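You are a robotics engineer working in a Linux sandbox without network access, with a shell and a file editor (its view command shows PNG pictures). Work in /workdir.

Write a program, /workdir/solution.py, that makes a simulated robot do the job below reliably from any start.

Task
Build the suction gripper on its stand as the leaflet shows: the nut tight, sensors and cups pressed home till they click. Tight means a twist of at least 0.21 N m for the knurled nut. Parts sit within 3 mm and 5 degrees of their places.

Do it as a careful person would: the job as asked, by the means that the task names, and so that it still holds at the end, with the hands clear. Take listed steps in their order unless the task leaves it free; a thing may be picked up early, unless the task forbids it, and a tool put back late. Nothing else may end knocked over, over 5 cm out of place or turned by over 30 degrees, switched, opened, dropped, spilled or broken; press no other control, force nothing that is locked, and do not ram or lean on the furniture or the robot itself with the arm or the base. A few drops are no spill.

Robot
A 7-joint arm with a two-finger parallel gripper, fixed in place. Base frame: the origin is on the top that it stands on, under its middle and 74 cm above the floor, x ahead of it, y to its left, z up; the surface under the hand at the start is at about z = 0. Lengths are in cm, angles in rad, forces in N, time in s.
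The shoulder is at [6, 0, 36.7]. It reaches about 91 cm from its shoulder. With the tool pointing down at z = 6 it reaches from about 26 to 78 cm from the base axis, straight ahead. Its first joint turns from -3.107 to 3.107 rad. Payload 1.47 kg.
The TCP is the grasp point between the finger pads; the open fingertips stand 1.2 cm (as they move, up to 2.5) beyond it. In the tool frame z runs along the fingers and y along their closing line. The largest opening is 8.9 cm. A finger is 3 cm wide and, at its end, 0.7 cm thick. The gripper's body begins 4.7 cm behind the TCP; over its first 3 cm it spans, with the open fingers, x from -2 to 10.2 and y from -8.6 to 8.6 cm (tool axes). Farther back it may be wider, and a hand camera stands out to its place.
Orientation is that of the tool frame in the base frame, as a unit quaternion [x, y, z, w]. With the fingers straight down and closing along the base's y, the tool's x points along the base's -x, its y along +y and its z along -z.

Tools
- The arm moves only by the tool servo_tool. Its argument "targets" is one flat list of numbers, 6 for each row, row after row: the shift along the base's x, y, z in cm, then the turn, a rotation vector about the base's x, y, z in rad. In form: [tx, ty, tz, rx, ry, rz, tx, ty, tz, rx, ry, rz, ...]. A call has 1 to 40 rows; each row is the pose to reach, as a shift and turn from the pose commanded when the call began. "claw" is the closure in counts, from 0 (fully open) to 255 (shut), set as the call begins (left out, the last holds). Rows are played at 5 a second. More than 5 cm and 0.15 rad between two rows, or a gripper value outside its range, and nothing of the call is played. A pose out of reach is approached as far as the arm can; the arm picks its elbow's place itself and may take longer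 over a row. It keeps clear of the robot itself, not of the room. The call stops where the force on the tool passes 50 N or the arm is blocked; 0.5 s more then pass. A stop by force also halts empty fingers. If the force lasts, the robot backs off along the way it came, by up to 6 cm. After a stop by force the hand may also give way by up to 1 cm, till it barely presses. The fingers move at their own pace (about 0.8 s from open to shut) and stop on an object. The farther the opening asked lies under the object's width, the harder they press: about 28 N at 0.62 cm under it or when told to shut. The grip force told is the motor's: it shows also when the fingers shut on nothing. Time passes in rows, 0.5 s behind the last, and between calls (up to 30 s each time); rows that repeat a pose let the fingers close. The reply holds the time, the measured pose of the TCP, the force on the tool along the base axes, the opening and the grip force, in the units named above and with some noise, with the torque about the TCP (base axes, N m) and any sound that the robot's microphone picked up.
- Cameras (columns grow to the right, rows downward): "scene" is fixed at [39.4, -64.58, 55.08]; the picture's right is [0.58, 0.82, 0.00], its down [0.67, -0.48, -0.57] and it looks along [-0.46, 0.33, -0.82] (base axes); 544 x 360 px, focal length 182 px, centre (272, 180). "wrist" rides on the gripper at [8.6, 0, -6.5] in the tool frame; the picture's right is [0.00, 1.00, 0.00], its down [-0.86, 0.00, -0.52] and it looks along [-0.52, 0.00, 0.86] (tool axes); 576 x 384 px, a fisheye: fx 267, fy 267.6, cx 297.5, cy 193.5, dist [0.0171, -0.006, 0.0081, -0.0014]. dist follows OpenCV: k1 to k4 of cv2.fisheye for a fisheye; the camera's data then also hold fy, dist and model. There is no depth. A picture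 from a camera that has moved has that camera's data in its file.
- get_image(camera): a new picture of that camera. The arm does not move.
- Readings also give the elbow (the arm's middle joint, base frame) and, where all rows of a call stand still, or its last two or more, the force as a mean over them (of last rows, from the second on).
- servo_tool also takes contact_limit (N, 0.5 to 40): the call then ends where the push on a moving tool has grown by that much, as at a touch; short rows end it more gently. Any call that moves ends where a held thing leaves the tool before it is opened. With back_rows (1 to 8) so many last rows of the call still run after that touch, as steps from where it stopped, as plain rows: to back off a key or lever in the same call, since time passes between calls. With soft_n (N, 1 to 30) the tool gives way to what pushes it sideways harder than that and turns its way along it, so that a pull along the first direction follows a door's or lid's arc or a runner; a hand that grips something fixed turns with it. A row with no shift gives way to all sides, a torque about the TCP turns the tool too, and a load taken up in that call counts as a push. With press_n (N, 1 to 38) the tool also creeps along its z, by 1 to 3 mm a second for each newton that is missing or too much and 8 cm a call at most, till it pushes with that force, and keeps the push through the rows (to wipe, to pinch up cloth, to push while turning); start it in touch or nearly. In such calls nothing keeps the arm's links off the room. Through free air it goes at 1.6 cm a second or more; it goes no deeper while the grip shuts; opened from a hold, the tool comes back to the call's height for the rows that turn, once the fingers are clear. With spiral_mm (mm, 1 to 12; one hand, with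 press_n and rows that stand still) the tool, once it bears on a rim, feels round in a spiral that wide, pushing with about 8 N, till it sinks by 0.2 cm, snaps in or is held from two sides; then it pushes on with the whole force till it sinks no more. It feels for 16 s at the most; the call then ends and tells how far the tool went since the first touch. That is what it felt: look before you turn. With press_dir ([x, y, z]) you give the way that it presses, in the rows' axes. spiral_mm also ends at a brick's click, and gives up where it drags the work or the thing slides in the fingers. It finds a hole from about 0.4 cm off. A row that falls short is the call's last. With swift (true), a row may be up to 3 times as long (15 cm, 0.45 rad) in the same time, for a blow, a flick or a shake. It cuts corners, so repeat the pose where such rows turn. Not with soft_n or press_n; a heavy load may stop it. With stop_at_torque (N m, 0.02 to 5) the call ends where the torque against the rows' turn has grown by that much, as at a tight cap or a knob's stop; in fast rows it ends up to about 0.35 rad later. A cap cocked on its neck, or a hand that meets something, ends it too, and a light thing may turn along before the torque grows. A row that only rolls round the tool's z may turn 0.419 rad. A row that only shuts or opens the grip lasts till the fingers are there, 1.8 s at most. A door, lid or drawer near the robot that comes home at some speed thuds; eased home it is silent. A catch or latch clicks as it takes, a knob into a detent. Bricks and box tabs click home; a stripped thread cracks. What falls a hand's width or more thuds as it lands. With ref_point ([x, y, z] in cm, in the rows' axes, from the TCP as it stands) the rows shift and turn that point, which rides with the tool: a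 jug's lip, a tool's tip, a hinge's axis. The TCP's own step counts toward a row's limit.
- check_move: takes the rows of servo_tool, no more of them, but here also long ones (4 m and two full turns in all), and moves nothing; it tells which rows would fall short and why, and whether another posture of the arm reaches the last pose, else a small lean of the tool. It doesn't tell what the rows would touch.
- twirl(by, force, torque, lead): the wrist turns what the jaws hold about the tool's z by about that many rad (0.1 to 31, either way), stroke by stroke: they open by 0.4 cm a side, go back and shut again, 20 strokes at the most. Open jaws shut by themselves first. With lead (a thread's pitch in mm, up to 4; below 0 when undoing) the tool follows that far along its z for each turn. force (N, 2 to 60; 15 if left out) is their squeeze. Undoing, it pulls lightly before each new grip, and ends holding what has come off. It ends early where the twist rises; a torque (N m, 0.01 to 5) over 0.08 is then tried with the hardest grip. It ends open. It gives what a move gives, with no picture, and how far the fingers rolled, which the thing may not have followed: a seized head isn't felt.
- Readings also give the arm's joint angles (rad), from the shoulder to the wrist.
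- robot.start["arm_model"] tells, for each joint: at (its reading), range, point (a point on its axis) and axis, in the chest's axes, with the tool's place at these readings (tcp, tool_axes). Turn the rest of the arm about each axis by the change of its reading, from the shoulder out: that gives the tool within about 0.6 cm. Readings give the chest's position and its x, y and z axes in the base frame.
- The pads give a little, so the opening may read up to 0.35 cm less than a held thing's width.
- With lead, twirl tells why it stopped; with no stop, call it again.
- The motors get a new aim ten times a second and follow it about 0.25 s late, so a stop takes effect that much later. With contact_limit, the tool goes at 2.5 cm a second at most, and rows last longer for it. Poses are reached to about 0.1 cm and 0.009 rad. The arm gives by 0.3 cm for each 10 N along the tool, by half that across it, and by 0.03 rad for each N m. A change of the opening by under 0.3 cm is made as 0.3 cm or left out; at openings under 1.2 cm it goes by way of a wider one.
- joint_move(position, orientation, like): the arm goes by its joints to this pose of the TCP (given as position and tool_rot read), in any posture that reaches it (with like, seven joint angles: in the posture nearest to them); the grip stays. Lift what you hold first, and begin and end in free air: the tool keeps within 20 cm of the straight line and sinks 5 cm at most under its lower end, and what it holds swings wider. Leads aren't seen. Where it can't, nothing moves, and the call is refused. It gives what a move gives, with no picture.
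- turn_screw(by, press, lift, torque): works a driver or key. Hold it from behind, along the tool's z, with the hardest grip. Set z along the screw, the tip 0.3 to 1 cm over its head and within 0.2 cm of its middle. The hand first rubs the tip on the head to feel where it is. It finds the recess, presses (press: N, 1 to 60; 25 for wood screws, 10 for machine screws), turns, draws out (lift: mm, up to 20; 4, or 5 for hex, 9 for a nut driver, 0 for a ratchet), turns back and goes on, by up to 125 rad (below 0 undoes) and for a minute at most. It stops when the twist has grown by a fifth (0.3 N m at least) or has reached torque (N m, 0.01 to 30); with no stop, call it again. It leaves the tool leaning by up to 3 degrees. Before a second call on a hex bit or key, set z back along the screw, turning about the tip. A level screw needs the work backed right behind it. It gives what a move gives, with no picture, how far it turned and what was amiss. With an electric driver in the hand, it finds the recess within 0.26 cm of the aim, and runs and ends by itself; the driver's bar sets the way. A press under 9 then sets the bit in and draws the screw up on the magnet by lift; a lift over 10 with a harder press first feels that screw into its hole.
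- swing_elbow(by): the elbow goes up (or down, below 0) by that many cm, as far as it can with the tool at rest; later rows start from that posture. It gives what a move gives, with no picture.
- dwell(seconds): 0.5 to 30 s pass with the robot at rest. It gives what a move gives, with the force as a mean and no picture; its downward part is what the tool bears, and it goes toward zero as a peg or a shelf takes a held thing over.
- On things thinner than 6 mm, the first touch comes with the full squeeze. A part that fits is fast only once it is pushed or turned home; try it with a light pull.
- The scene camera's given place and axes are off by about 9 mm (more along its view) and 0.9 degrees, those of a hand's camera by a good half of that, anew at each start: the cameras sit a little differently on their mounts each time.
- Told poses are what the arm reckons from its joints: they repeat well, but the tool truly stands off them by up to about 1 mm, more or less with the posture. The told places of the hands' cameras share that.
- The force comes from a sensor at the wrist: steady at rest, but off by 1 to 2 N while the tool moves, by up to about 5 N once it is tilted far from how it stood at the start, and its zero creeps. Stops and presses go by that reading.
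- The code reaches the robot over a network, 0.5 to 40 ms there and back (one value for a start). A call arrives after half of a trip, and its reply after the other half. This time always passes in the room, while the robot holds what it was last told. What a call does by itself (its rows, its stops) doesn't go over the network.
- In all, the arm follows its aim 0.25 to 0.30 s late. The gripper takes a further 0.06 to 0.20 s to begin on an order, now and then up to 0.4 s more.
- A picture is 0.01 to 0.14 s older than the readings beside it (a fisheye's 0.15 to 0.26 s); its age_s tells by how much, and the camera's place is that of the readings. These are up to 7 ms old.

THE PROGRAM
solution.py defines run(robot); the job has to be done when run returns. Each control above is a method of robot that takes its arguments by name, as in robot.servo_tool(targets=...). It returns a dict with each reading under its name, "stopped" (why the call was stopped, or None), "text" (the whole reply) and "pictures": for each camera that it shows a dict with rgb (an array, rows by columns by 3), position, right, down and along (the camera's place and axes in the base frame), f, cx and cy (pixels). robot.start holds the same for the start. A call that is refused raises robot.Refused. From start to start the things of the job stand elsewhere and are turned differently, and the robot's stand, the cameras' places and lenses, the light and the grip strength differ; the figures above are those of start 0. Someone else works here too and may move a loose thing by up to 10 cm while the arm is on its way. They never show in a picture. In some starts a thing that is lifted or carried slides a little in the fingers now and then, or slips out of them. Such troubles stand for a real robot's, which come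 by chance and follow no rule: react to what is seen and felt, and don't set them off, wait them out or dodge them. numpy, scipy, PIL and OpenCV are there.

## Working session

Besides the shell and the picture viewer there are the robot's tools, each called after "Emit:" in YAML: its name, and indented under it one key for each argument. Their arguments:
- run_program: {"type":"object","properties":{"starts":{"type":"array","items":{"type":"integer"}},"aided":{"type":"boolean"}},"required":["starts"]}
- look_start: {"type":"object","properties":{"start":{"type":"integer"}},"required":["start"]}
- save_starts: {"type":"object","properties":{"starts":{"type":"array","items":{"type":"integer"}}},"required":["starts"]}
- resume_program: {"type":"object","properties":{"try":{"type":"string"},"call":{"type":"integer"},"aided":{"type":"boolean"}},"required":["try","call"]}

Start 0 reads:
t: 0.0
position: [8.73, -45.37, 31.02]
tool_rot: [0.0, 1.0, 0.0, 0.0]
ft_force: [0.0, 0.0, 0.0]
torque: [0.0, 0.0, 0.0]
width: 8.89
grasp_force: 0.1
joint angles: [-1.541, -0.031, 0.03, 2.128, 0.002, 1.045, 1.628]
elbow: [6.31, -4.29, 66.19]
chest position: [-0.01, 0.01, 36.71]
chest axes: [[1.0, 0.0004, 0.0], [-0.0004, 1.0, 0.0], [0.0, 0.0, 1.0]]
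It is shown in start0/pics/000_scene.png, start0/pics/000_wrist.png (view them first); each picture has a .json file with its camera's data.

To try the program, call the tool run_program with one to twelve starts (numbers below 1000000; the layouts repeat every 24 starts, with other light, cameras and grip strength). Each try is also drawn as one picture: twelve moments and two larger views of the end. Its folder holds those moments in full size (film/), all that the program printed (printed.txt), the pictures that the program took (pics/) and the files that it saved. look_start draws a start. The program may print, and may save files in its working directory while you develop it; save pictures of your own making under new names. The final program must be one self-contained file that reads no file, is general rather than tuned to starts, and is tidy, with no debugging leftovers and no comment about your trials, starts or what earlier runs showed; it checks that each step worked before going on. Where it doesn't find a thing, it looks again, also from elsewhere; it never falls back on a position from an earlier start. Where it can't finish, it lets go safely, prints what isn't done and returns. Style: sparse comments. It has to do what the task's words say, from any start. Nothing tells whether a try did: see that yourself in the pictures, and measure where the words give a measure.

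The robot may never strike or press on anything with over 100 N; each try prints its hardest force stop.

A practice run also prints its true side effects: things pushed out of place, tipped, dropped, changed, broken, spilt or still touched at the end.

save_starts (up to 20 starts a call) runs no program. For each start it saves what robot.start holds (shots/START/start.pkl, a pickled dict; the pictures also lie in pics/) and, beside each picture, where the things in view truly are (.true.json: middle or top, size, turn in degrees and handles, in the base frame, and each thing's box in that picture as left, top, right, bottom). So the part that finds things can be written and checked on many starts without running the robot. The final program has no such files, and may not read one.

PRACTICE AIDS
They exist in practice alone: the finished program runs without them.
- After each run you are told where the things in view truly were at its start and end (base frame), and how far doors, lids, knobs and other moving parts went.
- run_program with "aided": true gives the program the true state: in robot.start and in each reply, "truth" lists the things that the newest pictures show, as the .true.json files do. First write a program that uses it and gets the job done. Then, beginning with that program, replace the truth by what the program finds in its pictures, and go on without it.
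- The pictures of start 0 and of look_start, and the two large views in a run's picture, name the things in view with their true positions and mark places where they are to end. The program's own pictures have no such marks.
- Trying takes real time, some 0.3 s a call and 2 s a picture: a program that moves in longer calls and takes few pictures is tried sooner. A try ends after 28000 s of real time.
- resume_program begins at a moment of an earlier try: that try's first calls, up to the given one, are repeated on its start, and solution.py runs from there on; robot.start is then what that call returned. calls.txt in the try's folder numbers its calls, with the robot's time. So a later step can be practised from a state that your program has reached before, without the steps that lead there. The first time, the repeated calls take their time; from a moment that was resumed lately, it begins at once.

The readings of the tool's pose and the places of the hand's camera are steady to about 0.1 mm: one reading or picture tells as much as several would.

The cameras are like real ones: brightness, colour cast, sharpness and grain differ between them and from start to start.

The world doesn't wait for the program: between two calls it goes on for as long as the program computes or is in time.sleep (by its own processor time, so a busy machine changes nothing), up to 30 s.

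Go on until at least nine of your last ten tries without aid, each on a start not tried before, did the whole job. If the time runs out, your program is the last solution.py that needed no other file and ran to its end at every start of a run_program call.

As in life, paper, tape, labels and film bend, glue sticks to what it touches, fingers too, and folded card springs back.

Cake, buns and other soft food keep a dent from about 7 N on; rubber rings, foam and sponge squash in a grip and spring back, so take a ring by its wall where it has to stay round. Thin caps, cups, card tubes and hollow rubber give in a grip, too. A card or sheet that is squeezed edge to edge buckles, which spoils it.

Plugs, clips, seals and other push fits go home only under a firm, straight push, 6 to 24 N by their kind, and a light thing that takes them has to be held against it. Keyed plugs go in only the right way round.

```bash
cd /workdir; ls -laR . | head -50; cat start0/pics/*.json; nproc; python3 -V
```

```text
.:
total 16
drwxr-xr-x  4 agent agent 4096 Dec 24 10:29 .
drwxr-xr-x 22 root  root  4096 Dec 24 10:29 ..
drwxr-xr-x  2 agent agent 4096 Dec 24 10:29 pics
drwxr-xr-x  3 agent agent 4096 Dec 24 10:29 start0

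./pics:
total 8
drwxr-xr-x 2 agent agent 4096 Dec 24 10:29 .
drwxr-xr-x 4 agent agent 4096 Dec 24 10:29 ..

./start0:
total 12
drwxr-xr-x 3 agent agent 4096 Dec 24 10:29 .
drwxr-xr-x 4 agent agent 4096 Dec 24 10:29 ..
drwxr-xr-x 2 agent agent 4096 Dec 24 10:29 pics

./start0/pics:
total 604
drwxr-xr-x 2 agent agent   4096 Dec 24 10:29 .
drwxr-xr-x 3 agent agent   4096 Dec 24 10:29 ..
-rw-r--r-- 1 agent agent    194 Jan  1  1970 000_scene.json
-rw-r--r-- 1 agent agent 293871 Jan  1  1970 000_scene.png
-rw-r--r-- 1 agent agent    264 Jan  1  1970 000_wrist.json
-rw-r--r-- 1 agent agent 304208 Jan  1  1970 000_wrist.png
{"position": [39.4, -64.58, 55.08], "right": [0.5791, 0.8152, 0.0], "down": [0.6702, -0.4761, -0.5694], "along": [-0.4642, 0.3297, -0.8221], "f": 182.3, "cx": 272.0, "cy": 180.0, "age_s": 0.069}{"position": [-0.02, -45.31, 37.48], "right": [-0.001, 1.0, 0.0015], "down": [0.856, 0.0001, 0.517], "along": [0.517, 0.0018, -0.856], "f": 267.0, "cx": 297.5, "cy": 193.5, "fy": 267.6, "dist": [0.0171, -0.006, 0.0081, -0.0014], "model": "fisheye", "age_s": 0.238}2
Python 3.13.15
```

View /workdir/start0/pics/000_scene.png

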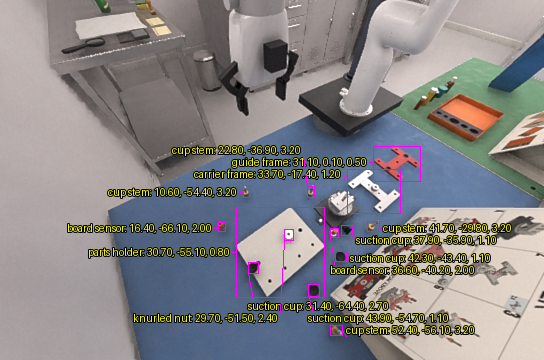

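View /workdir/start0/pics/000_wrist.png

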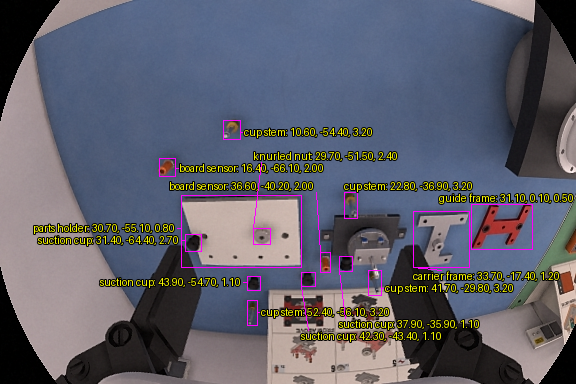

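Emit:
save_starts:
  starts: [0,1,2,3,4,5,6,7,8,9,10,11]

```text
shots/0: start.pkl, pics/000_scene.true.json, pics/000_wrist.true.json
shots/1: start.pkl, pics/000_scene.true.json, pics/000_wrist.true.json
shots/2: start.pkl, pics/000_scene.true.json, pics/000_wrist.true.json
shots/3: start.pkl, pics/000_scene.true.json, pics/000_wrist.true.json
shots/4: start.pkl, pics/000_scene.true.json, pics/000_wrist.true.json
shots/5: start.pkl, pics/000_scene.true.json, pics/000_wrist.true.json
shots/6: start.pkl, pics/000_scene.true.json, pics/000_wrist.true.json
shots/7: start.pkl, pics/000_scene.true.json, pics/000_wrist.true.json
shots/8: start.pkl, pics/000_scene.true.json, pics/000_wrist.true.json
shots/9: start.pkl, pics/000_scene.true.json, pics/000_wrist.true.json
shots/10: start.pkl, pics/000_scene.true.json, pics/000_wrist.true.json
shots/11: start.pkl, pics/000_scene.true.json, pics/000_wrist.true.json
```

Emit:
look_start:
  start: 1

```text
t: 0.0
position: [46.22, 3.42, 35.12]
tool_rot: [0.001, 1.0, 0.0, 0.001]
ft_force: [0.0, 0.0, 0.0]
torque: [0.0, 0.0, 0.0]
width: 8.88
grasp_force: 0.0
joint angles: [1.539, -0.792, -1.129, 2.168, -0.71, 1.426, -2.456]
elbow: [10.1, -19.4, 58.89]
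chest position: [-0.0, 0.01, 36.7]
chest axes: [[1.0, -0.0004, 0.0], [0.0004, 1.0, 0.0], [0.0, 0.0, 1.0]]
pictures: runs/002_start1/pics/000_scene.png, runs/002_start1/pics/000_wrist.png
```

```bash
cd /workdir; cat shots/0/pics/000_wrist.true.json; echo; cat shots/0/pics/000_scene.true.json; echo; python3 -c "
import pickle
d=pickle.load(open('shots/0/start.pkl','rb'))
for k,v in d.items():
    if k!='pictures': print(k,v)
for k,v in d['pictures'].items(): print(k,{a:(b if a!='rgb' else b.shape) for a,b in v.items()})
"; ls shots/0/pics; pip list 2>/dev/null
```

```text
{"time_s": 0.0, "things": [{"name": "carrier frame", "centre": [33.7, -17.4, 1.2], "size": [13.4, 11.0, 2.4], "yaw": -179.0, "tilt": 0, "foot_top_z": [0.0, 2.4], "box": [413, 211, 469, 267]}, {"name": "guide frame", "centre": [31.1, 0.1, 0.5], "size": [13.4, 11.0, 1.0], "yaw": -91.0, "tilt": 0, "foot_top_z": [0.0, 1.0], "box": [471, 204, 532, 249]}, {"name": "cup stem", "centre": [22.8, -36.9, 3.2], "size": [1.6, 1.6, 6.3], "yaw": 55.0, "tilt": 0, "foot_top_z": [0.0, 6.3], "box": [344, 192, 357, 218]}, {"name": "cup stem", "centre": [41.7, -29.8, 3.2], "size": [1.6, 1.6, 6.3], "yaw": 34.0, "tilt": 0, "foot_top_z": [0.0, 6.3], "box": [368, 270, 381, 295]}, {"name": "cup stem", "centre": [10.6, -54.4, 3.2], "size": [1.6, 1.6, 6.3], "yaw": 148.0, "tilt": 0, "foot_top_z": [0.0, 6.3], "box": [223, 120, 240, 139]}, {"name": "cup stem", "centre": [52.4, -56.1, 3.2], "size": [1.6, 1.6, 6.3], "yaw": -155.0, "tilt": 0, "foot_top_z": [0.0, 6.3], "box": [247, 300, 257, 325]}, {"name": "suction cup", "centre": [37.9, -35.9, 1.1], "size": [2.6, 2.6, 2.2], "yaw": 86.0, "tilt": 77, "foot_top_z": [-0.7, 2.8], "box": [339, 256, 352, 271]}, {"name": "suction cup", "centre": [42.3, -43.4, 1.1], "size": [2.6, 2.6, 2.2], "yaw":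 -71.0, "tilt": 0, "foot_top_z": [0.0, 2.2], "box": [301, 272, 315, 286]}, {"name": "suction cup", "centre": [31.4, -64.4, 2.7], "size": [2.6, 2.6, 2.2], "yaw": -83.0, "tilt": 0, "foot_top_z": [1.6, 3.8], "box": [185, 234, 201, 251]}, {"name": "suction cup", "centre": [43.9, -54.7, 1.1], "size": [2.6, 2.6, 2.2], "yaw": -116.0, "tilt": 0, "foot_top_z": [0.0, 2.2], "box": [247, 276, 260, 290]}, {"name": "board sensor", "centre": [16.4, -66.1, 2.0], "size": [1.9, 1.9, 4.0], "yaw": 152.0, "tilt": 0, "foot_top_z": [0.0, 4.0], "box": [159, 158, 175, 176]}, {"name": "board sensor", "centre": [36.6, -40.2, 2.0], "size": [1.9, 1.9, 4.0], "yaw": -101.0, "tilt": 0, "foot_top_z": [0.0, 4.0], "box": [320, 252, 330, 272]}, {"name": "knurled nut", "centre": [29.7, -51.5, 2.4], "size": [2.8, 2.7, 1.5], "yaw": -164.0, "tilt": 0, "foot_top_z": [1.6, 3.1], "box": [253, 228, 270, 244]}, {"name": "parts holder", "centre": [30.7, -55.1, 0.8], "size": [20.0, 15.0, 1.6], "yaw": -88.0, "tilt": 0, "foot_top_z": [0.0, 1.6], "box": [181, 195, 301, 267]}]}
{"time_s": 0.0, "things": [{"name": "carrier frame", "centre": [33.7, -17.4, 1.2], "size": [13.4, 11.0, 2.4], "yaw": -179.0, "tilt": 0, "foot_top_z": [0.0, 2.4], "box": [347, 169, 400, 213]}, {"name": "guide frame", "centre": [31.1, 0.1, 0.5], "size": [13.4, 11.0, 1.0], "yaw": -91.0, "tilt": 0, "foot_top_z": [0.0, 1.0], "box": [373, 146, 420, 181]}, {"name": "cup stem", "centre": [22.8, -36.9, 3.2], "size": [1.6, 1.6, 6.3], "yaw": 55.0, "tilt": 0, "foot_top_z": [0.0, 6.3], "box": [307, 186, 314, 197]}, {"name": "cup stem", "centre": [41.7, -29.8, 3.2], "size": [1.6, 1.6, 6.3], "yaw": 34.0, "tilt": 0, "foot_top_z": [0.0, 6.3], "box": [367, 221, 379, 231]}, {"name": "cup stem", "centre": [10.6, -54.4, 3.2], "size": [1.6, 1.6, 6.3], "yaw": 148.0, "tilt":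 0, "foot_top_z": [0.0, 6.3], "box": [243, 185, 249, 197]}, {"name": "cup stem", "centre": [52.4, -56.1, 3.2], "size": [1.6, 1.6, 6.3], "yaw": -155.0, "tilt": 0, "foot_top_z": [0.0, 6.3], "box": [330, 325, 342, 335]}, {"name": "suction cup", "centre": [37.9, -35.9, 1.1], "size": [2.6, 2.6, 2.2], "yaw": 86.0, "tilt": 77, "foot_top_z": [-0.7, 2.8], "box": [341, 225, 352, 235]}, {"name": "suction cup", "centre": [42.3, -43.4, 1.1], "size": [2.6, 2.6, 2.2], "yaw": -71.0, "tilt": 0, "foot_top_z": [0.0, 2.2], "box": [335, 251, 346, 261]}, {"name": "suction cup", "centre": [31.4, -64.4, 2.7], "size": [2.6, 2.6, 2.2], "yaw": -83.0, "tilt": 0, "foot_top_z": [1.6, 3.8], "box": [248, 262, 258, 273]}, {"name": "suction cup", "centre": [43.9, -54.7, 1.1], "size": [2.6, 2.6, 2.2], "yaw": -116.0, "tilt": 0, "foot_top_z": [0.0, 2.2], "box": [308, 284, 319, 296]}, {"name": "board sensor", "centre": [16.4, -66.1, 2.0], "size": [1.9, 1.9, 4.0], "yaw": 152.0, "tilt": 0, "foot_top_z": [0.0, 4.0], "box": [218, 222, 225, 231]}, {"name": "board sensor", "centre": [36.6, -40.2, 2.0], "size": [1.9, 1.9, 4.0], "yaw": -101.0, "tilt": 0, "foot_top_z": [0.0, 4.0], "box": [330, 228, 338, 237]}, {"name": "knurled nut", "centre": [29.7, -51.5, 2.4], "size": [2.8, 2.7, 1.5], "yaw": -164.0, "tilt": 0, "foot_top_z": [1.6, 3.1], "box": [284, 229, 293, 240]}, {"name": "parts holder", "centre": [30.7, -55.1, 0.8], "size": [20.0, 15.0, 1.6], "yaw": -88.0, "tilt": 0, "foot_top_z": [0.0, 1.6], "box": [236, 207, 324, 297]}]}
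stopped None
text t: 0.0
position: [8.73, -45.37, 31.02]
tool_rot: [0.0, 1.0, 0.0, 0.0]
ft_force: [0.0, 0.0, 0.0]
torque: [0.0, 0.0, 0.0]
width: 8.89
grasp_force: 0.1
joint angles: [-1.541, -0.031, 0.03, 2.128, 0.002, 1.045, 1.628]
elbow: [6.31, -4.29, 66.19]
chest position: [-0.01, 0.01, 36.71]
chest axes: [[1.0, 0.0004, 0.0], [-0.0004, 1.0, 0.0], [0.0, 0.0, 1.0]]
t 0.0
position [8.73, -45.37, 31.02]
tool_rot [0.0, 1.0, 0.0, 0.0]
ft_force [0.0, 0.0, 0.0]
torque [0.0, 0.0, 0.0]
width 8.89
grasp_force 0.1
joint angles [-1.541, -0.031, 0.03, 2.128, 0.002, 1.045, 1.628]
elbow [6.31, -4.29, 66.19]
chest position [-0.01, 0.01, 36.71]
chest axes [[1.0, 0.0004, 0.0], [-0.0004, 1.0, 0.0], [0.0, 0.0, 1.0]]
arm_model {'at': [-1.54182, -0.03142, 0.03037, 2.12721, 0.00122, 1.04545, 1.62926], 'range': [[-3.05433, 3.05433], [-2.02458, 2.05949], [-3.05433, 3.05433], [-0.05236, 3.15905], [-3.05433, 3.05433], [-1.65806, 3.10669], [-3.05433, 3.05433]], 'point': [[6.0, 0.0, 0.0], [6.0, 0.0, 0.0], [5.97, 0.92, 29.29], [6.28, -4.32, 29.45], [8.26, -37.78, 18.99], [8.26, -37.78, 18.99], [8.71, -45.37, 9.3]], 'axis': [[0.0, 0.0, 1.0], [0.9996, 0.029, 0.0], [-0.0009, 0.0314, 0.9995], [0.9982, 0.0592, -0.001], [0.0508, -0.8638, -0.5012], [0.9983, 0.0586, 0.0001], [0.0001, -0.0004, -1.0]], 'slides': [False, False, False, False, False, False, False], 'tcp': [8.71, -45.38, -5.68], 'tool_axes': [[-1.0, -0.0002, -0.0001], [-0.0002, 1.0, -0.0004], [0.0001, -0.0004, -1.0]]}
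scene {'position': array([ 39.4 , -64.58,  55.08]), 'right': array([0.5791, 0.8152, 0.    ]), 'down': array([ 0.6702, -0.4761, -0.5694]), 'along': array([-0.4642,  0.3297, -0.8221]), 'f': 182.3, 'cx': 272.0, 'cy': 180.0, 'age_s': 0.069, 'rgb': (360, 544, 3)}
wrist {'position': array([-2.000e-02, -4.531e+01,  3.748e+01]), 'right': array([-0.001 ,  1.    ,  0.0015]), 'down': array([8.56e-01, 1.00e-04, 5.17e-01]), 'along': array([ 0.517 ,  0.0018, -0.856 ]), 'f': 267.0, 'cx': 297.5, 'cy': 193.5, 'fy': 267.6, 'dist': array([ 0.0171, -0.006 ,  0.0081, -0.0014]), 'model': 'fisheye', 'age_s': 0.238, 'rgb': (384, 576, 3)}
000_scene.json
000_scene.png
000_scene.true.json
000_wrist.json
000_wrist.png
000_wrist.true.json
```

View /workdir/runs/002_start1/pics/000_wrist.png

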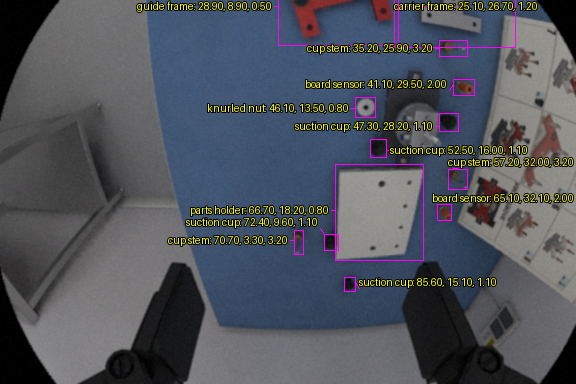

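View /workdir/runs/002_start1/pics/000_scene.png

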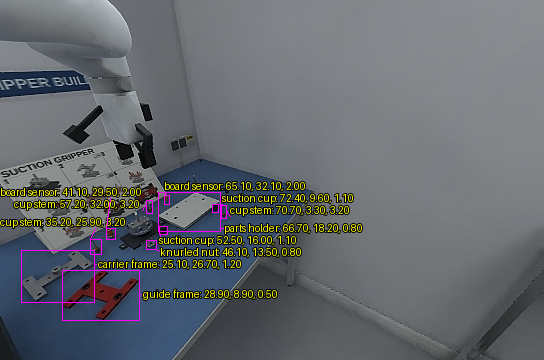

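Emit:
save_starts:
  starts: [12,13,14,15,16,17,18,19,20,21,22,23]

```text
shots/12: start.pkl, pics/000_scene.true.json, pics/000_wrist.true.json
shots/13: start.pkl, pics/000_scene.true.json, pics/000_wrist.true.json
shots/14: start.pkl, pics/000_scene.true.json, pics/000_wrist.true.json
shots/15: start.pkl, pics/000_scene.true.json, pics/000_wrist.true.json
shots/16: start.pkl, pics/000_scene.true.json, pics/000_wrist.true.json
shots/17: start.pkl, pics/000_scene.true.json, pics/000_wrist.true.json
shots/18: start.pkl, pics/000_scene.true.json, pics/000_wrist.true.json
shots/19: start.pkl, pics/000_scene.true.json, pics/000_wrist.true.json
shots/20: start.pkl, pics/000_scene.true.json, pics/000_wrist.true.json
shots/21: start.pkl, pics/000_scene.true.json, pics/000_wrist.true.json
shots/22: start.pkl, pics/000_scene.true.json, pics/000_wrist.true.json
shots/23: start.pkl, pics/000_scene.true.json, pics/000_wrist.true.json
```

```bash
cd /workdir; mkdir -p tmp; cat > tmp/mont.py <<'E'
import pickle,cv2,numpy as np,json
for cam in ['wrist','scene']:
  for b in range(2):
    ims=[]
    for s in range(b*12,b*12+12):
        d=pickle.load(open(f'shots/{s}/start.pkl','rb'))
        im=d['pictures'][cam]['rgb'][:,:,::-1].copy()
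        im=cv2.resize(im,(576,384))
        cv2.putText(im,str(s),(5,25),0,1,(0,255,255),2)
        ims.append(im)
    cv2.imwrite(f'tmp/m_{cam}{b}.png',np.vstack([np.hstack(ims[i*3:i*3+3]) for i in range(4)]))
for s in range(24):
    d=pickle.load(open(f'shots/{s}/start.pkl','rb'))
    T={}
    for cam in ['wrist','scene']:
        for t in json.load(open(f'shots/{s}/pics/000_{cam}.true.json'))['things']:
            T[(t['name'],tuple(t['centre']))]=t
    print('---',s,d['position'],d['tool_rot'],d['joint angles'],d['pictures']['scene']['position'], d['pictures']['wrist']['f'],d['pictures']['wrist']['rgb'].shape,d['pictures']['scene']['rgb'].shape)
    print('  '+'; '.join(f"{t['name'].split()[0][:5]} {t['centre']} y{t['yaw']:.0f}"+(f" T{t['tilt']}" if t['tilt'] else '') for k,t in sorted(T.items())))
E
python3 tmp/mont.py
```

```text
--- 0 [8.73, -45.37, 31.02] [0.0, 1.0, 0.0, 0.0] [-1.541, -0.031, 0.03, 2.128, 0.002, 1.045, 1.628] [ 39.4  -64.58  55.08] 267.0 (384, 576, 3) (360, 544, 3)
  board [16.4, -66.1, 2.0] y152; board [36.6, -40.2, 2.0] y-101; carri [33.7, -17.4, 1.2] y-179; cup [10.6, -54.4, 3.2] y148; cup [22.8, -36.9, 3.2] y55; cup [41.7, -29.8, 3.2] y34; cup [52.4, -56.1, 3.2] y-155; guide [31.1, 0.1, 0.5] y-91; knurl [29.7, -51.5, 2.4] y-164; parts [30.7, -55.1, 0.8] y-88; sucti [31.4, -64.4, 2.7] y-83; sucti [37.9, -35.9, 1.1] y86 T77; sucti [42.3, -43.4, 1.1] y-71; sucti [43.9, -54.7, 1.1] y-116
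--- 1 [46.22, 3.42, 35.12] [0.001, 1.0, 0.0, 0.001] [1.539, -0.792, -1.129, 2.168, -0.71, 1.426, -2.456] [ 22.95 -49.42  55.52] 267.0 (384, 576, 3) (360, 544, 3)
  board [41.1, 29.5, 2.0] y-15; board [65.1, 32.1, 2.0] y17; carri [25.1, 26.7, 1.2] y2; cup [35.2, 25.9, 3.2] y136; cup [57.2, 32.0, 3.2] y72; cup [70.7, 3.3, 3.2] y3; guide [28.9, 8.9, 0.5] y-73; knurl [46.1, 13.5, 0.8] y77; parts [66.7, 18.2, 0.8] y3; sucti [47.3, 28.2, 1.1] y69; sucti [52.5, 16.0, 1.1] y-113; sucti [72.4, 9.6, 1.1] y-177; sucti [85.6, 15.1, 1.1] y-151
--- 2 [41.76, 33.34, 34.56] [0.0, 1.0, 0.0, 0.0] [0.628, 0.052, 0.126, 1.927, -0.007, 1.162, -2.386] [22.31 49.36 55.07] 267.0 (384, 576, 3) (360, 544, 3)
  board [37.9, 39.1, 2.0] y-10; board [70.0, 8.5, 2.0] y108; carri [19.2, 20.9, 1.2] y-108; cup [22.2, 34.2, 3.2] y-26; cup [47.7, 21.0, 3.2] y144; cup [62.8, 9.5, 3.2] y50; cup [73.5, 43.9, 3.2] y-141; guide [1.9, 28.2, 0.5] y20; knurl [45.9, 14.2, 0.8] y-133; leafl [38.0, 52.4, 13.3] y0; parts [64.2, 27.1, 0.8] y0; sucti [35.8, 34.4, 1.1] y66; sucti [53.2, 39.0, 1.1] y112; sucti [58.2, 13.0, 1.1] y-1; sucti [65.7, 28.0, 2.7] y3
--- 3 [38.41, 37.08, 35.89] [0.001, 1.0, 0.0, 0.0] [0.759, 0.058, 0.096, 1.88, -0.005, 1.204, -2.283] [ 40.35 -49.11  71.28] 267.0 (384, 576, 3) (360, 544, 3)
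  board [22.2, 35.5, 2.0] y55; board [40.3, 44.5, 2.0] y77; carri [19.0, 22.0, 1.2] y-60; cup [34.2, 44.3, 3.2] y-80; cup [34.7, 38.6, 3.2] y-133; cup [39.4, 20.4, 3.2] y112; cup [53.6, 42.1, 3.2] y38; guide [6.9, 39.1, 0.5] y5; knurl [61.1, 44.8, 0.8] y101; leafl [33.0, 57.4, 13.3] y0; parts [56.0, 30.5, 0.8] y0; sucti [33.9, 15.9, 1.1] y138; sucti [41.1, 27.4, 1.1] y102 T77; sucti [48.8, 44.8, 1.1] y-89; sucti [67.9, 19.5, 1.1] y-153
--- 4 [46.01, -5.46, 35.0] [0.0, 1.0, -0.001, 0.0] [-1.663, -0.901, 1.138, 2.155, 0.794, 1.501, 2.337] [ 22.76 -64.2   55.49] 267.0 (384, 576, 3) (360, 544, 3)
  board [60.9, 33.1, 2.0] y-4; board [70.5, 34.1, 2.0] y-153; carri [28.8, 26.2, 1.2] y-59; cup [45.9, 30.3, 3.2] y168; cup [69.6, -1.3, 3.2] y-118; cup [70.3, 3.5, 3.2] y102; cup [76.7, 32.4, 3.2] y-65; guide [7.9, 26.6, 0.5] y18; knurl [66.3, 16.0, 2.4] y11; sucti [46.2, 8.6, 1.1] y53; sucti [50.5, 15.9, 1.1] y79; sucti [65.4, 9.0, 1.1] y83
--- 5 [23.24, 28.52, 37.74] [0.001, 1.0, 0.0, 0.0] [0.899, -0.497, 0.106, 2.36, 0.054, 1.278, -2.164] [39.82 49.58 70.94] 267.0 (384, 576, 3) (360, 544, 3)
  board [58.9, -1.5, 2.0] y45; board [62.3, 12.4, 2.0] y126; carri [33.6, 10.1, 1.2] y127; cup [49.3, 16.2, 3.2] y-74; cup [52.3, 8.1, 3.2] y-95; cup [72.1, 44.6, 3.2] y73; cup [72.6, 14.3, 3.2] y-70; guide [20.4, 29.6, 0.5] y92; knurl [77.2, 14.4, 0.8] y123; leafl [39.1, 50.7, 13.3] y-1; sucti [42.5, 36.1, 1.1] y167; sucti [50.0, 30.4, 1.1] y90; sucti [57.9, 11.6, 1.1] y96; sucti [68.0, 34.9, 1.1] y-96
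--- 6 [46.04, 5.02, 36.88] [0.0, 1.0, 0.0, 0.001] [1.578, -0.784, -1.101, 2.129, -0.686, 1.464, -2.428] [39.78 49.21 55.15] 267.0 (384, 576, 3) (360, 544, 3)
  board [45.0, 28.7, 2.0] y116; board [58.0, 44.3, 2.0] y-131; carri [20.2, 16.6, 1.2] y-2; cup [45.4, 9.2, 3.2] y71; cup [45.8, 34.1, 3.2] y-59; cup [68.9, 8.2, 3.2] y125; cup [78.4, 29.1, 3.2] y-125; guide [1.5, 27.5, 0.5] y9; knurl [65.7, 22.9, 2.4] y-170; parts [61.0, 25.5, 0.8] y0; sucti [41.5, 17.1, 1.1] y88; sucti [43.4, 22.3, 2.1] y-7; sucti [54.0, 15.0, 1.1] y-60; sucti [63.2, 10.6, 1.1] y-12
--- 7 [47.78, 12.58, 30.01] [0.0, 1.0, 0.0, 0.0] [1.915, -0.803, -1.346, 2.15, -0.81, 1.323, -2.227] [39.61 49.56 71.  ] 267.0 (384, 576, 3) (360, 544, 3)
  board [29.8, 21.9, 2.0] y-46; board [55.6, 26.8, 2.0] y93; carri [31.2, 9.8, 1.2] y57; cup [41.4, 36.1, 3.2] y-37; cup [55.0, 19.8, 3.2] y66; cup [59.0, 59.9, 3.2] y-33; cup [70.9, 24.0, 3.2] y116; guide [22.6, -6.0, 0.5] y44; knurl [63.5, 32.8, 0.8] y99; parts [56.9, 43.5, 0.8] y45; sucti [35.6, 33.1, 1.1] y-145 T77; sucti [39.7, 17.2, 1.1] y-159; sucti [45.7, 16.2, 1.1] y-155; sucti [72.3, 45.6, 1.1] y95
--- 8 [36.29, 5.36, 38.29] [0.0, 1.0, 0.0, 0.0] [1.269, -0.913, -0.752, 2.37, -0.572, 1.536, -2.37] [ 40.02 -49.22  71.12] 267.0 (384, 576, 3) (360, 544, 3)
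  board [48.0, 6.6, 2.0] y42; board [77.0, 29.0, 2.0] y65; carri [30.4, 21.4, 1.2] y24; cup [43.1, 3.7, 3.2] y-172; cup [51.1, 0.5, 3.2] y-85; cup [55.0, 27.0, 3.2] y-133; cup [86.6, 8.3, 3.2] y-113; guide [10.3, 33.8, 0.5] y-101; knurl [44.5, 26.8, 0.8] y75; sucti [49.1, 25.1, 1.1] y-103; sucti [58.0, 12.0, 1.1] y90; sucti [71.0, 27.7, 1.1] y-58 T180; sucti [81.7, 11.7, 2.7] y-64
--- 9 [10.86, 43.89, 32.43] [0.0, 1.0, 0.001, 0.0] [1.361, -0.089, 0.096, 2.149, 0.009, 1.08, -1.689] [39.6  49.56 55.  ] 267.0 (384, 576, 3) (360, 544, 3)
  board [58.7, 41.7, 2.0] y-99; board [62.4, 13.4, 2.0] y152; carri [13.3, 30.3, 1.2] y3; cup [26.7, 37.6, 3.2] y49; cup [33.5, 34.9, 3.2] y-99; cup [37.2, 20.4, 3.2] y57; cup [41.7, 32.0, 3.2] y140; guide [-7.3, 28.5, 0.5] y31; knurl [63.5, 29.8, 2.4] y-13; leafl [34.2, 52.5, 13.3] y1; sucti [41.4, 12.4, 1.1] y-76; sucti [43.0, 25.8, 1.1] y-141 T77; sucti [50.6, 11.7, 1.1] y148; sucti [70.8, 33.4, 1.1] y-78
--- 10 [32.35, -23.85, 31.47] [0.0, 1.0, 0.0, 0.0] [-0.82, -0.375, 0.077, 2.449, 0.033, 1.068, 2.379] [  5.   -63.96  55.4 ] 267.0 (384, 576, 3) (360, 544, 3)
  board [51.5, -39.0, 2.0] y-40; board [82.1, -19.3, 2.0] y-13; carri [33.9, -5.5, 1.2] y77; cup [46.3, -21.0, 3.2] y100; cup [52.9, 2.0, 3.2] y-143; cup [69.0, -10.9, 3.2] y105; cup [77.5, -36.5, 3.2] y5; guide [21.7, 18.0, 0.5] y-71; knurl [74.9, -31.3, 0.8] y148; sucti [51.5, -29.2, 1.1] y-154; sucti [57.5, -10.1, 2.1] y175; sucti [65.4, -24.7, 2.7] y131; sucti [66.3, -6.9, 1.1] y-137
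--- 11 [41.41, -32.23, 34.44] [0.0, 1.0, 0.0, 0.0] [-0.712, 0.019, -0.026, 1.967, 0.0, 1.154, 2.402] [ 5.95 64.69 71.35] 267.0 (384, 576, 3) (360, 544, 3)
  board [46.7, 13.5, 2.0] y-73; carri [32.4, 17.2, 1.2] y-155; cup [26.0, 6.2, 3.2] y145; cup [48.4, -29.4, 3.2] y-2; cup [50.6, 9.0, 3.2] y62; cup [59.5, 1.2, 3.2] y102; guide [22.0, 31.0, 0.5] y-52; knurl [50.2, -20.8, 1.0] y-143 T28; parts [59.4, -17.4, 0.8] y-45; sucti [39.6, -13.2, 1.1] y-51; sucti [59.1, -3.4, 1.1] y147 T74; sucti [65.6, -17.7, 2.7] y-107; sucti [73.0, -15.8, 1.1] y108
--- 12 [28.88, -39.84, 36.61] [-0.001, 1.0, 0.0, 0.0] [-1.087, -0.056, 0.037, 1.991, 0.002, 1.208, 2.089] [ 39.53 -49.65  54.99] 267.0 (384, 576, 3) (360, 544, 3)
  board [-0.4, -60.0, 2.0] y-152; board [38.7, -35.8, 2.0] y68; carri [32.1, -14.3, 1.2] y103; cup [17.5, -30.7, 3.2] y121; cup [18.9, -43.5, 3.2] y13; cup [40.7, -58.4, 3.2] y-117; cup [44.3, -68.7, 3.2] y22; guide [23.7, 5.6, 0.5] y-62; knurl [13.2, -45.3, 0.8] y25; leafl [52.4, -33.0, 13.3] y-90; parts [25.5, -56.0, 0.8] y-90; sucti [17.6, -71.2, 1.1] y-167; sucti [19.9, -38.1, 1.1] y76 T77; sucti [24.5, -72.8, 1.1] y-47; sucti [27.1, -38.1, 2.1] y24
--- 13 [25.36, 42.82, 38.45] [0.001, 1.0, 0.0, 0.0] [1.058, -0.03, 0.087, 1.908, 0.003, 1.262, -1.997] [ 21.53 -63.82  56.02] 267.0 (384, 576, 3) (360, 544, 3)
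  board [41.1, 27.5, 2.0] y121; board [43.4, 16.0, 2.0] y-3; carri [23.3, 28.1, 1.2] y160; cup [34.0, 3.6, 3.2] y-176; cup [43.8, 34.4, 3.2] y5; cup [59.0, 30.9, 3.2] y96; cup [66.7, 30.6, 3.2] y88; guide [2.5, 29.9, 0.5] y-143; knurl [69.9, 7.9, 0.8] y-129; leafl [36.6, 48.1, 13.3] y1; sucti [45.8, 29.5, 1.1] y-131; sucti [72.3, 24.4, 1.1] y25; sucti [76.1, 12.4, 1.1] y-74; sucti [76.9, 30.0, 1.1] y-137
--- 14 [37.66, 10.8, 38.48] [0.0, 1.0, 0.0, -0.001] [1.173, -0.653, -0.651, 2.32, -0.384, 1.384, -2.438] [39.52 64.13 55.33] 267.0 (384, 576, 3) (360, 544, 3)
  board [13.0, -14.2, 2.0] y-32; board [25.5, -33.4, 2.0] y129; carri [18.8, 14.3, 1.2] y8; cup [18.5, -25.0, 3.2] y81; cup [38.0, 5.4, 3.2] y-21; cup [39.0, -3.7, 3.2] y175; cup [43.8, -23.1, 3.2] y74; guide [31.2, 39.9, 0.5] y-129; knurl [34.7, -34.4, 0.8] y137; leafl [54.4, 4.7, 13.3] y-95; sucti [18.2, -20.0, 1.1] y63; sucti [19.0, -33.8, 1.1] y-9; sucti [32.1, 7.1, 2.1] y-154; sucti [33.7, -2.7, 2.1] y-152
--- 15 [29.83, 33.62, 29.76] [0.001, 1.0, 0.0, 0.0] [0.848, -0.157, 0.101, 2.299, 0.019, 0.998, -2.203] [ 39.53 -49.13  71.33] 267.0 (384, 576, 3) (360, 544, 3)
  board [46.6, 14.2, 2.0] y16; board [57.2, 16.2, 2.0] y-119; carri [10.4, 38.7, 1.2] y13; cup [18.1, 19.9, 3.2] y-153; cup [23.0, 24.3, 3.2] y-116; cup [33.6, 12.0, 3.2] y57; cup [50.2, 5.9, 3.2] y16; guide [-7.5, 37.6, 0.5] y8; knurl [63.2, 26.8, 0.8] y-7; leafl [28.5, 57.6, 13.3] y-2; parts [51.0, 30.5, 0.8] y0; sucti [17.5, 32.0, 1.1] y-167 T180; sucti [35.6, 24.9, 1.1] y-83; sucti [52.6, 42.6, 1.1] y79; sucti [59.6, 36.9, 2.7] y49
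--- 16 [37.4, 31.86, 29.31] [0.0, 1.0, 0.001, 0.001] [0.686, -0.037, 0.105, 2.185, 0.005, 0.991, -2.353] [ 39.78 -49.13  71.22] 267.0 (384, 576, 3) (360, 544, 3)
  board [52.4, 3.9, 2.0] y98; board [62.5, 37.0, 2.0] y-36; carri [19.8, 24.7, 1.2] y7; cup [34.9, 7.9, 3.2] y78; cup [48.6, 12.2, 3.2] y128; cup [53.7, 31.5, 3.2] y62; cup [74.9, 35.1, 3.2] y3; guide [1.8, 33.7, 0.5] y-119; knurl [40.8, 13.9, 0.8] y-132; leafl [36.0, 46.6, 13.3] y-3; parts [61.0, 20.5, 0.8] y0; sucti [42.7, 31.4, 1.1] y131; sucti [60.1, 5.4, 1.1] y-134; sucti [69.3, 8.0, 1.1] y-67; sucti [75.2, 9.1, 1.1] y-142
--- 17 [31.69, -29.04, 33.51] [0.0, 1.0, 0.0, 0.0] [-0.939, -0.279, 0.084, 2.304, 0.026, 1.115, 2.272] [ 22.36 -64.39  71.07] 267.0 (384, 576, 3) (360, 544, 3)
  board [49.3, -38.9, 2.0] y77; board [71.9, -35.2, 2.0] y-22; carri [24.0, -11.6, 1.2] y-3; cup [49.4, -19.4, 3.2] y-11; cup [51.3, -4.4, 3.2] y129; cup [63.5, -0.1, 3.2] y-49; cup [83.5, -8.9, 3.2] y-120; guide [15.6, -26.4, 0.5] y4; knurl [49.1, -28.9, 0.8] y169; sucti [40.4, -21.9, 1.1] y3; sucti [62.1, -10.7, 2.7] y-179; sucti [68.1, -28.2, 1.1] y41; sucti [78.2, -23.4, 1.1] y38 T77
--- 18 [11.76, -47.27, 35.07] [0.0, 1.0, 0.0, 0.0] [-1.426, 0.009, -0.024, 1.962, 0.0, 1.171, 1.691] [ 21.77 -64.67  70.93] 267.0 (384, 576, 3) (360, 544, 3)
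  board [43.3, -64.9, 2.0] y-141; board [43.3, -49.0, 2.0] y-29; carri [30.9, -19.1, 1.2] y18; cup [10.6, -51.6, 3.2] y71; cup [14.2, -33.7, 3.2] y87; cup [20.0, -44.9, 3.2] y-60; cup [42.6, -37.0, 3.2] y-93; guide [31.2, 2.0, 0.5] y-57; knurl [23.3, -77.6, 0.8] y38; parts [30.5, -61.0, 0.8] y-90; sucti [19.6, -56.7, 1.1] y-138; sucti [23.5, -51.8, 2.7] y24; sucti [29.9, -48.8, 1.1] y109; sucti [37.6, -43.3, 1.1] y-172
--- 19 [36.12, 25.67, 38.47] [-0.001, 1.0, 0.001, 0.0] [0.719, -0.279, -0.012, 2.162, -0.003, 1.257, -2.435] [ 5.28 49.23 55.16] 267.0 (384, 576, 3) (360, 544, 3)
  board [22.4, 29.4, 2.0] y51; board [37.4, 20.1, 2.0] y30; carri [26.5, 9.9, 1.2] y96; cup [41.8, 20.8, 3.2] y-152; cup [43.8, 7.9, 3.2] y25; cup [54.0, 9.8, 3.2] y21; cup [64.4, 39.6, 3.2] y148; guide [-1.8, 28.2, 0.5] y-46; knurl [64.2, 25.5, 2.4] y128; leafl [36.1, 53.0, 13.3] y1; parts [56.0, 25.5, 0.8] y0; sucti [42.4, 39.7, 1.1] y79; sucti [59.3, 34.2, 1.1] y-7; sucti [60.4, 16.0, 1.1] y65; sucti [73.1, 21.3, 1.1] y-41
--- 20 [37.7, 12.48, 37.57] [0.0, 1.0, 0.0, 0.0] [1.199, -0.616, -0.654, 2.328, -0.37, 1.342, -2.414] [22.71 49.6  55.15] 267.0 (384, 576, 3) (360, 544, 3)
  board [40.9, 21.3, 2.0] y178; board [49.4, 22.4, 2.0] y6; carri [38.7, 12.7, 1.2] y-176; cup [53.2, 43.5, 3.2] y-116; cup [60.6, 17.6, 3.2] y-108; cup [82.4, 28.8, 3.2] y-178; cup [84.2, 32.8, 3.2] y74; guide [19.6, 39.5, 0.5] y92; knurl [69.4, 24.3, 2.4] y145; sucti [40.0, 41.6, 1.1] y79; sucti [48.1, 38.5, 1.1] y-122; sucti [50.2, 16.1, 1.1] y89; sucti [59.1, 42.9, 1.1] y97
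--- 21 [44.08, 2.13, 35.11] [0.0, 1.0, -0.001, 0.001] [1.433, -0.831, -1.052, 2.238, -0.707, 1.44, -2.468] [ 22.24 -48.91  55.51] 267.0 (384, 576, 3) (360, 544, 3)
  board [43.0, 27.5, 2.0] y98; board [44.5, 56.5, 2.0] y-108; carri [44.3, 12.0, 1.2] y35; cup [24.5, 30.7, 3.2] y176; cup [49.9, 24.1, 3.2] y-98; cup [58.7, 57.1, 3.2] y16; cup [60.9, 21.9, 3.2] y-108; guide [21.3, 10.0, 0.5] y-79; knurl [54.3, 59.7, 0.8] y-178; sucti [39.7, 30.9, 1.1] y-152; sucti [40.3, 48.9, 1.1] y132; sucti [44.8, 43.5, 2.7] y-70; sucti [65.5, 43.6, 1.1] y-77
--- 22 [9.95, 43.72, 29.54] [0.001, 1.0, 0.0, 0.0] [1.342, -0.066, 0.136, 2.21, 0.01, 0.997, -1.669] [39.65 49.66 54.96] 267.0 (384, 576, 3) (360, 544, 3)
  board [30.6, 36.8, 2.0] y-8; board [61.2, 49.3, 2.0] y178; carri [20.2, 20.5, 1.2] y117; cup [31.1, 18.1, 3.2] y-25; cup [38.5, 15.7, 3.2] y-27; cup [44.9, 36.9, 3.2] y-12; cup [71.6, 24.7, 3.2] y-17; guide [0.3, 36.8, 0.5] y-41; knurl [51.0, 35.5, 0.8] y-136; leafl [32.5, 53.1, 13.3] y1; sucti [33.5, 12.6, 1.1] y-45; sucti [53.2, 30.0, 2.7] y149; sucti [63.5, 10.5, 1.1] y20; sucti [68.7, 16.2, 1.1] y21
--- 23 [30.97, 24.94, 29.18] [0.001, 1.0, 0.0, 0.0] [0.712, -0.356, 0.07, 2.503, 0.028, 0.995, -2.379] [ 39.45 -48.93  55.68] 267.0 (384, 576, 3) (360, 544, 3)
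  board [57.4, 43.7, 2.0] y-101; board [78.3, 42.7, 2.0] y-179; carri [26.0, 20.0, 1.2] y-177; cup [30.2, 40.3, 3.2] y-112; cup [49.0, 12.0, 3.2] y163; cup [65.0, 17.2, 3.2] y-57; cup [78.5, 16.6, 3.2] y-85; guide [6.2, 40.5, 0.5] y10; knurl [49.5, 18.3, 0.8] y-78; leafl [43.0, 57.4, 13.3] y0; sucti [38.3, 32.7, 2.1] y137; sucti [51.3, 39.8, 1.1] y118; sucti [57.2, 37.0, 2.7] y5; sucti [77.1, 36.4, 1.1] y-39
```

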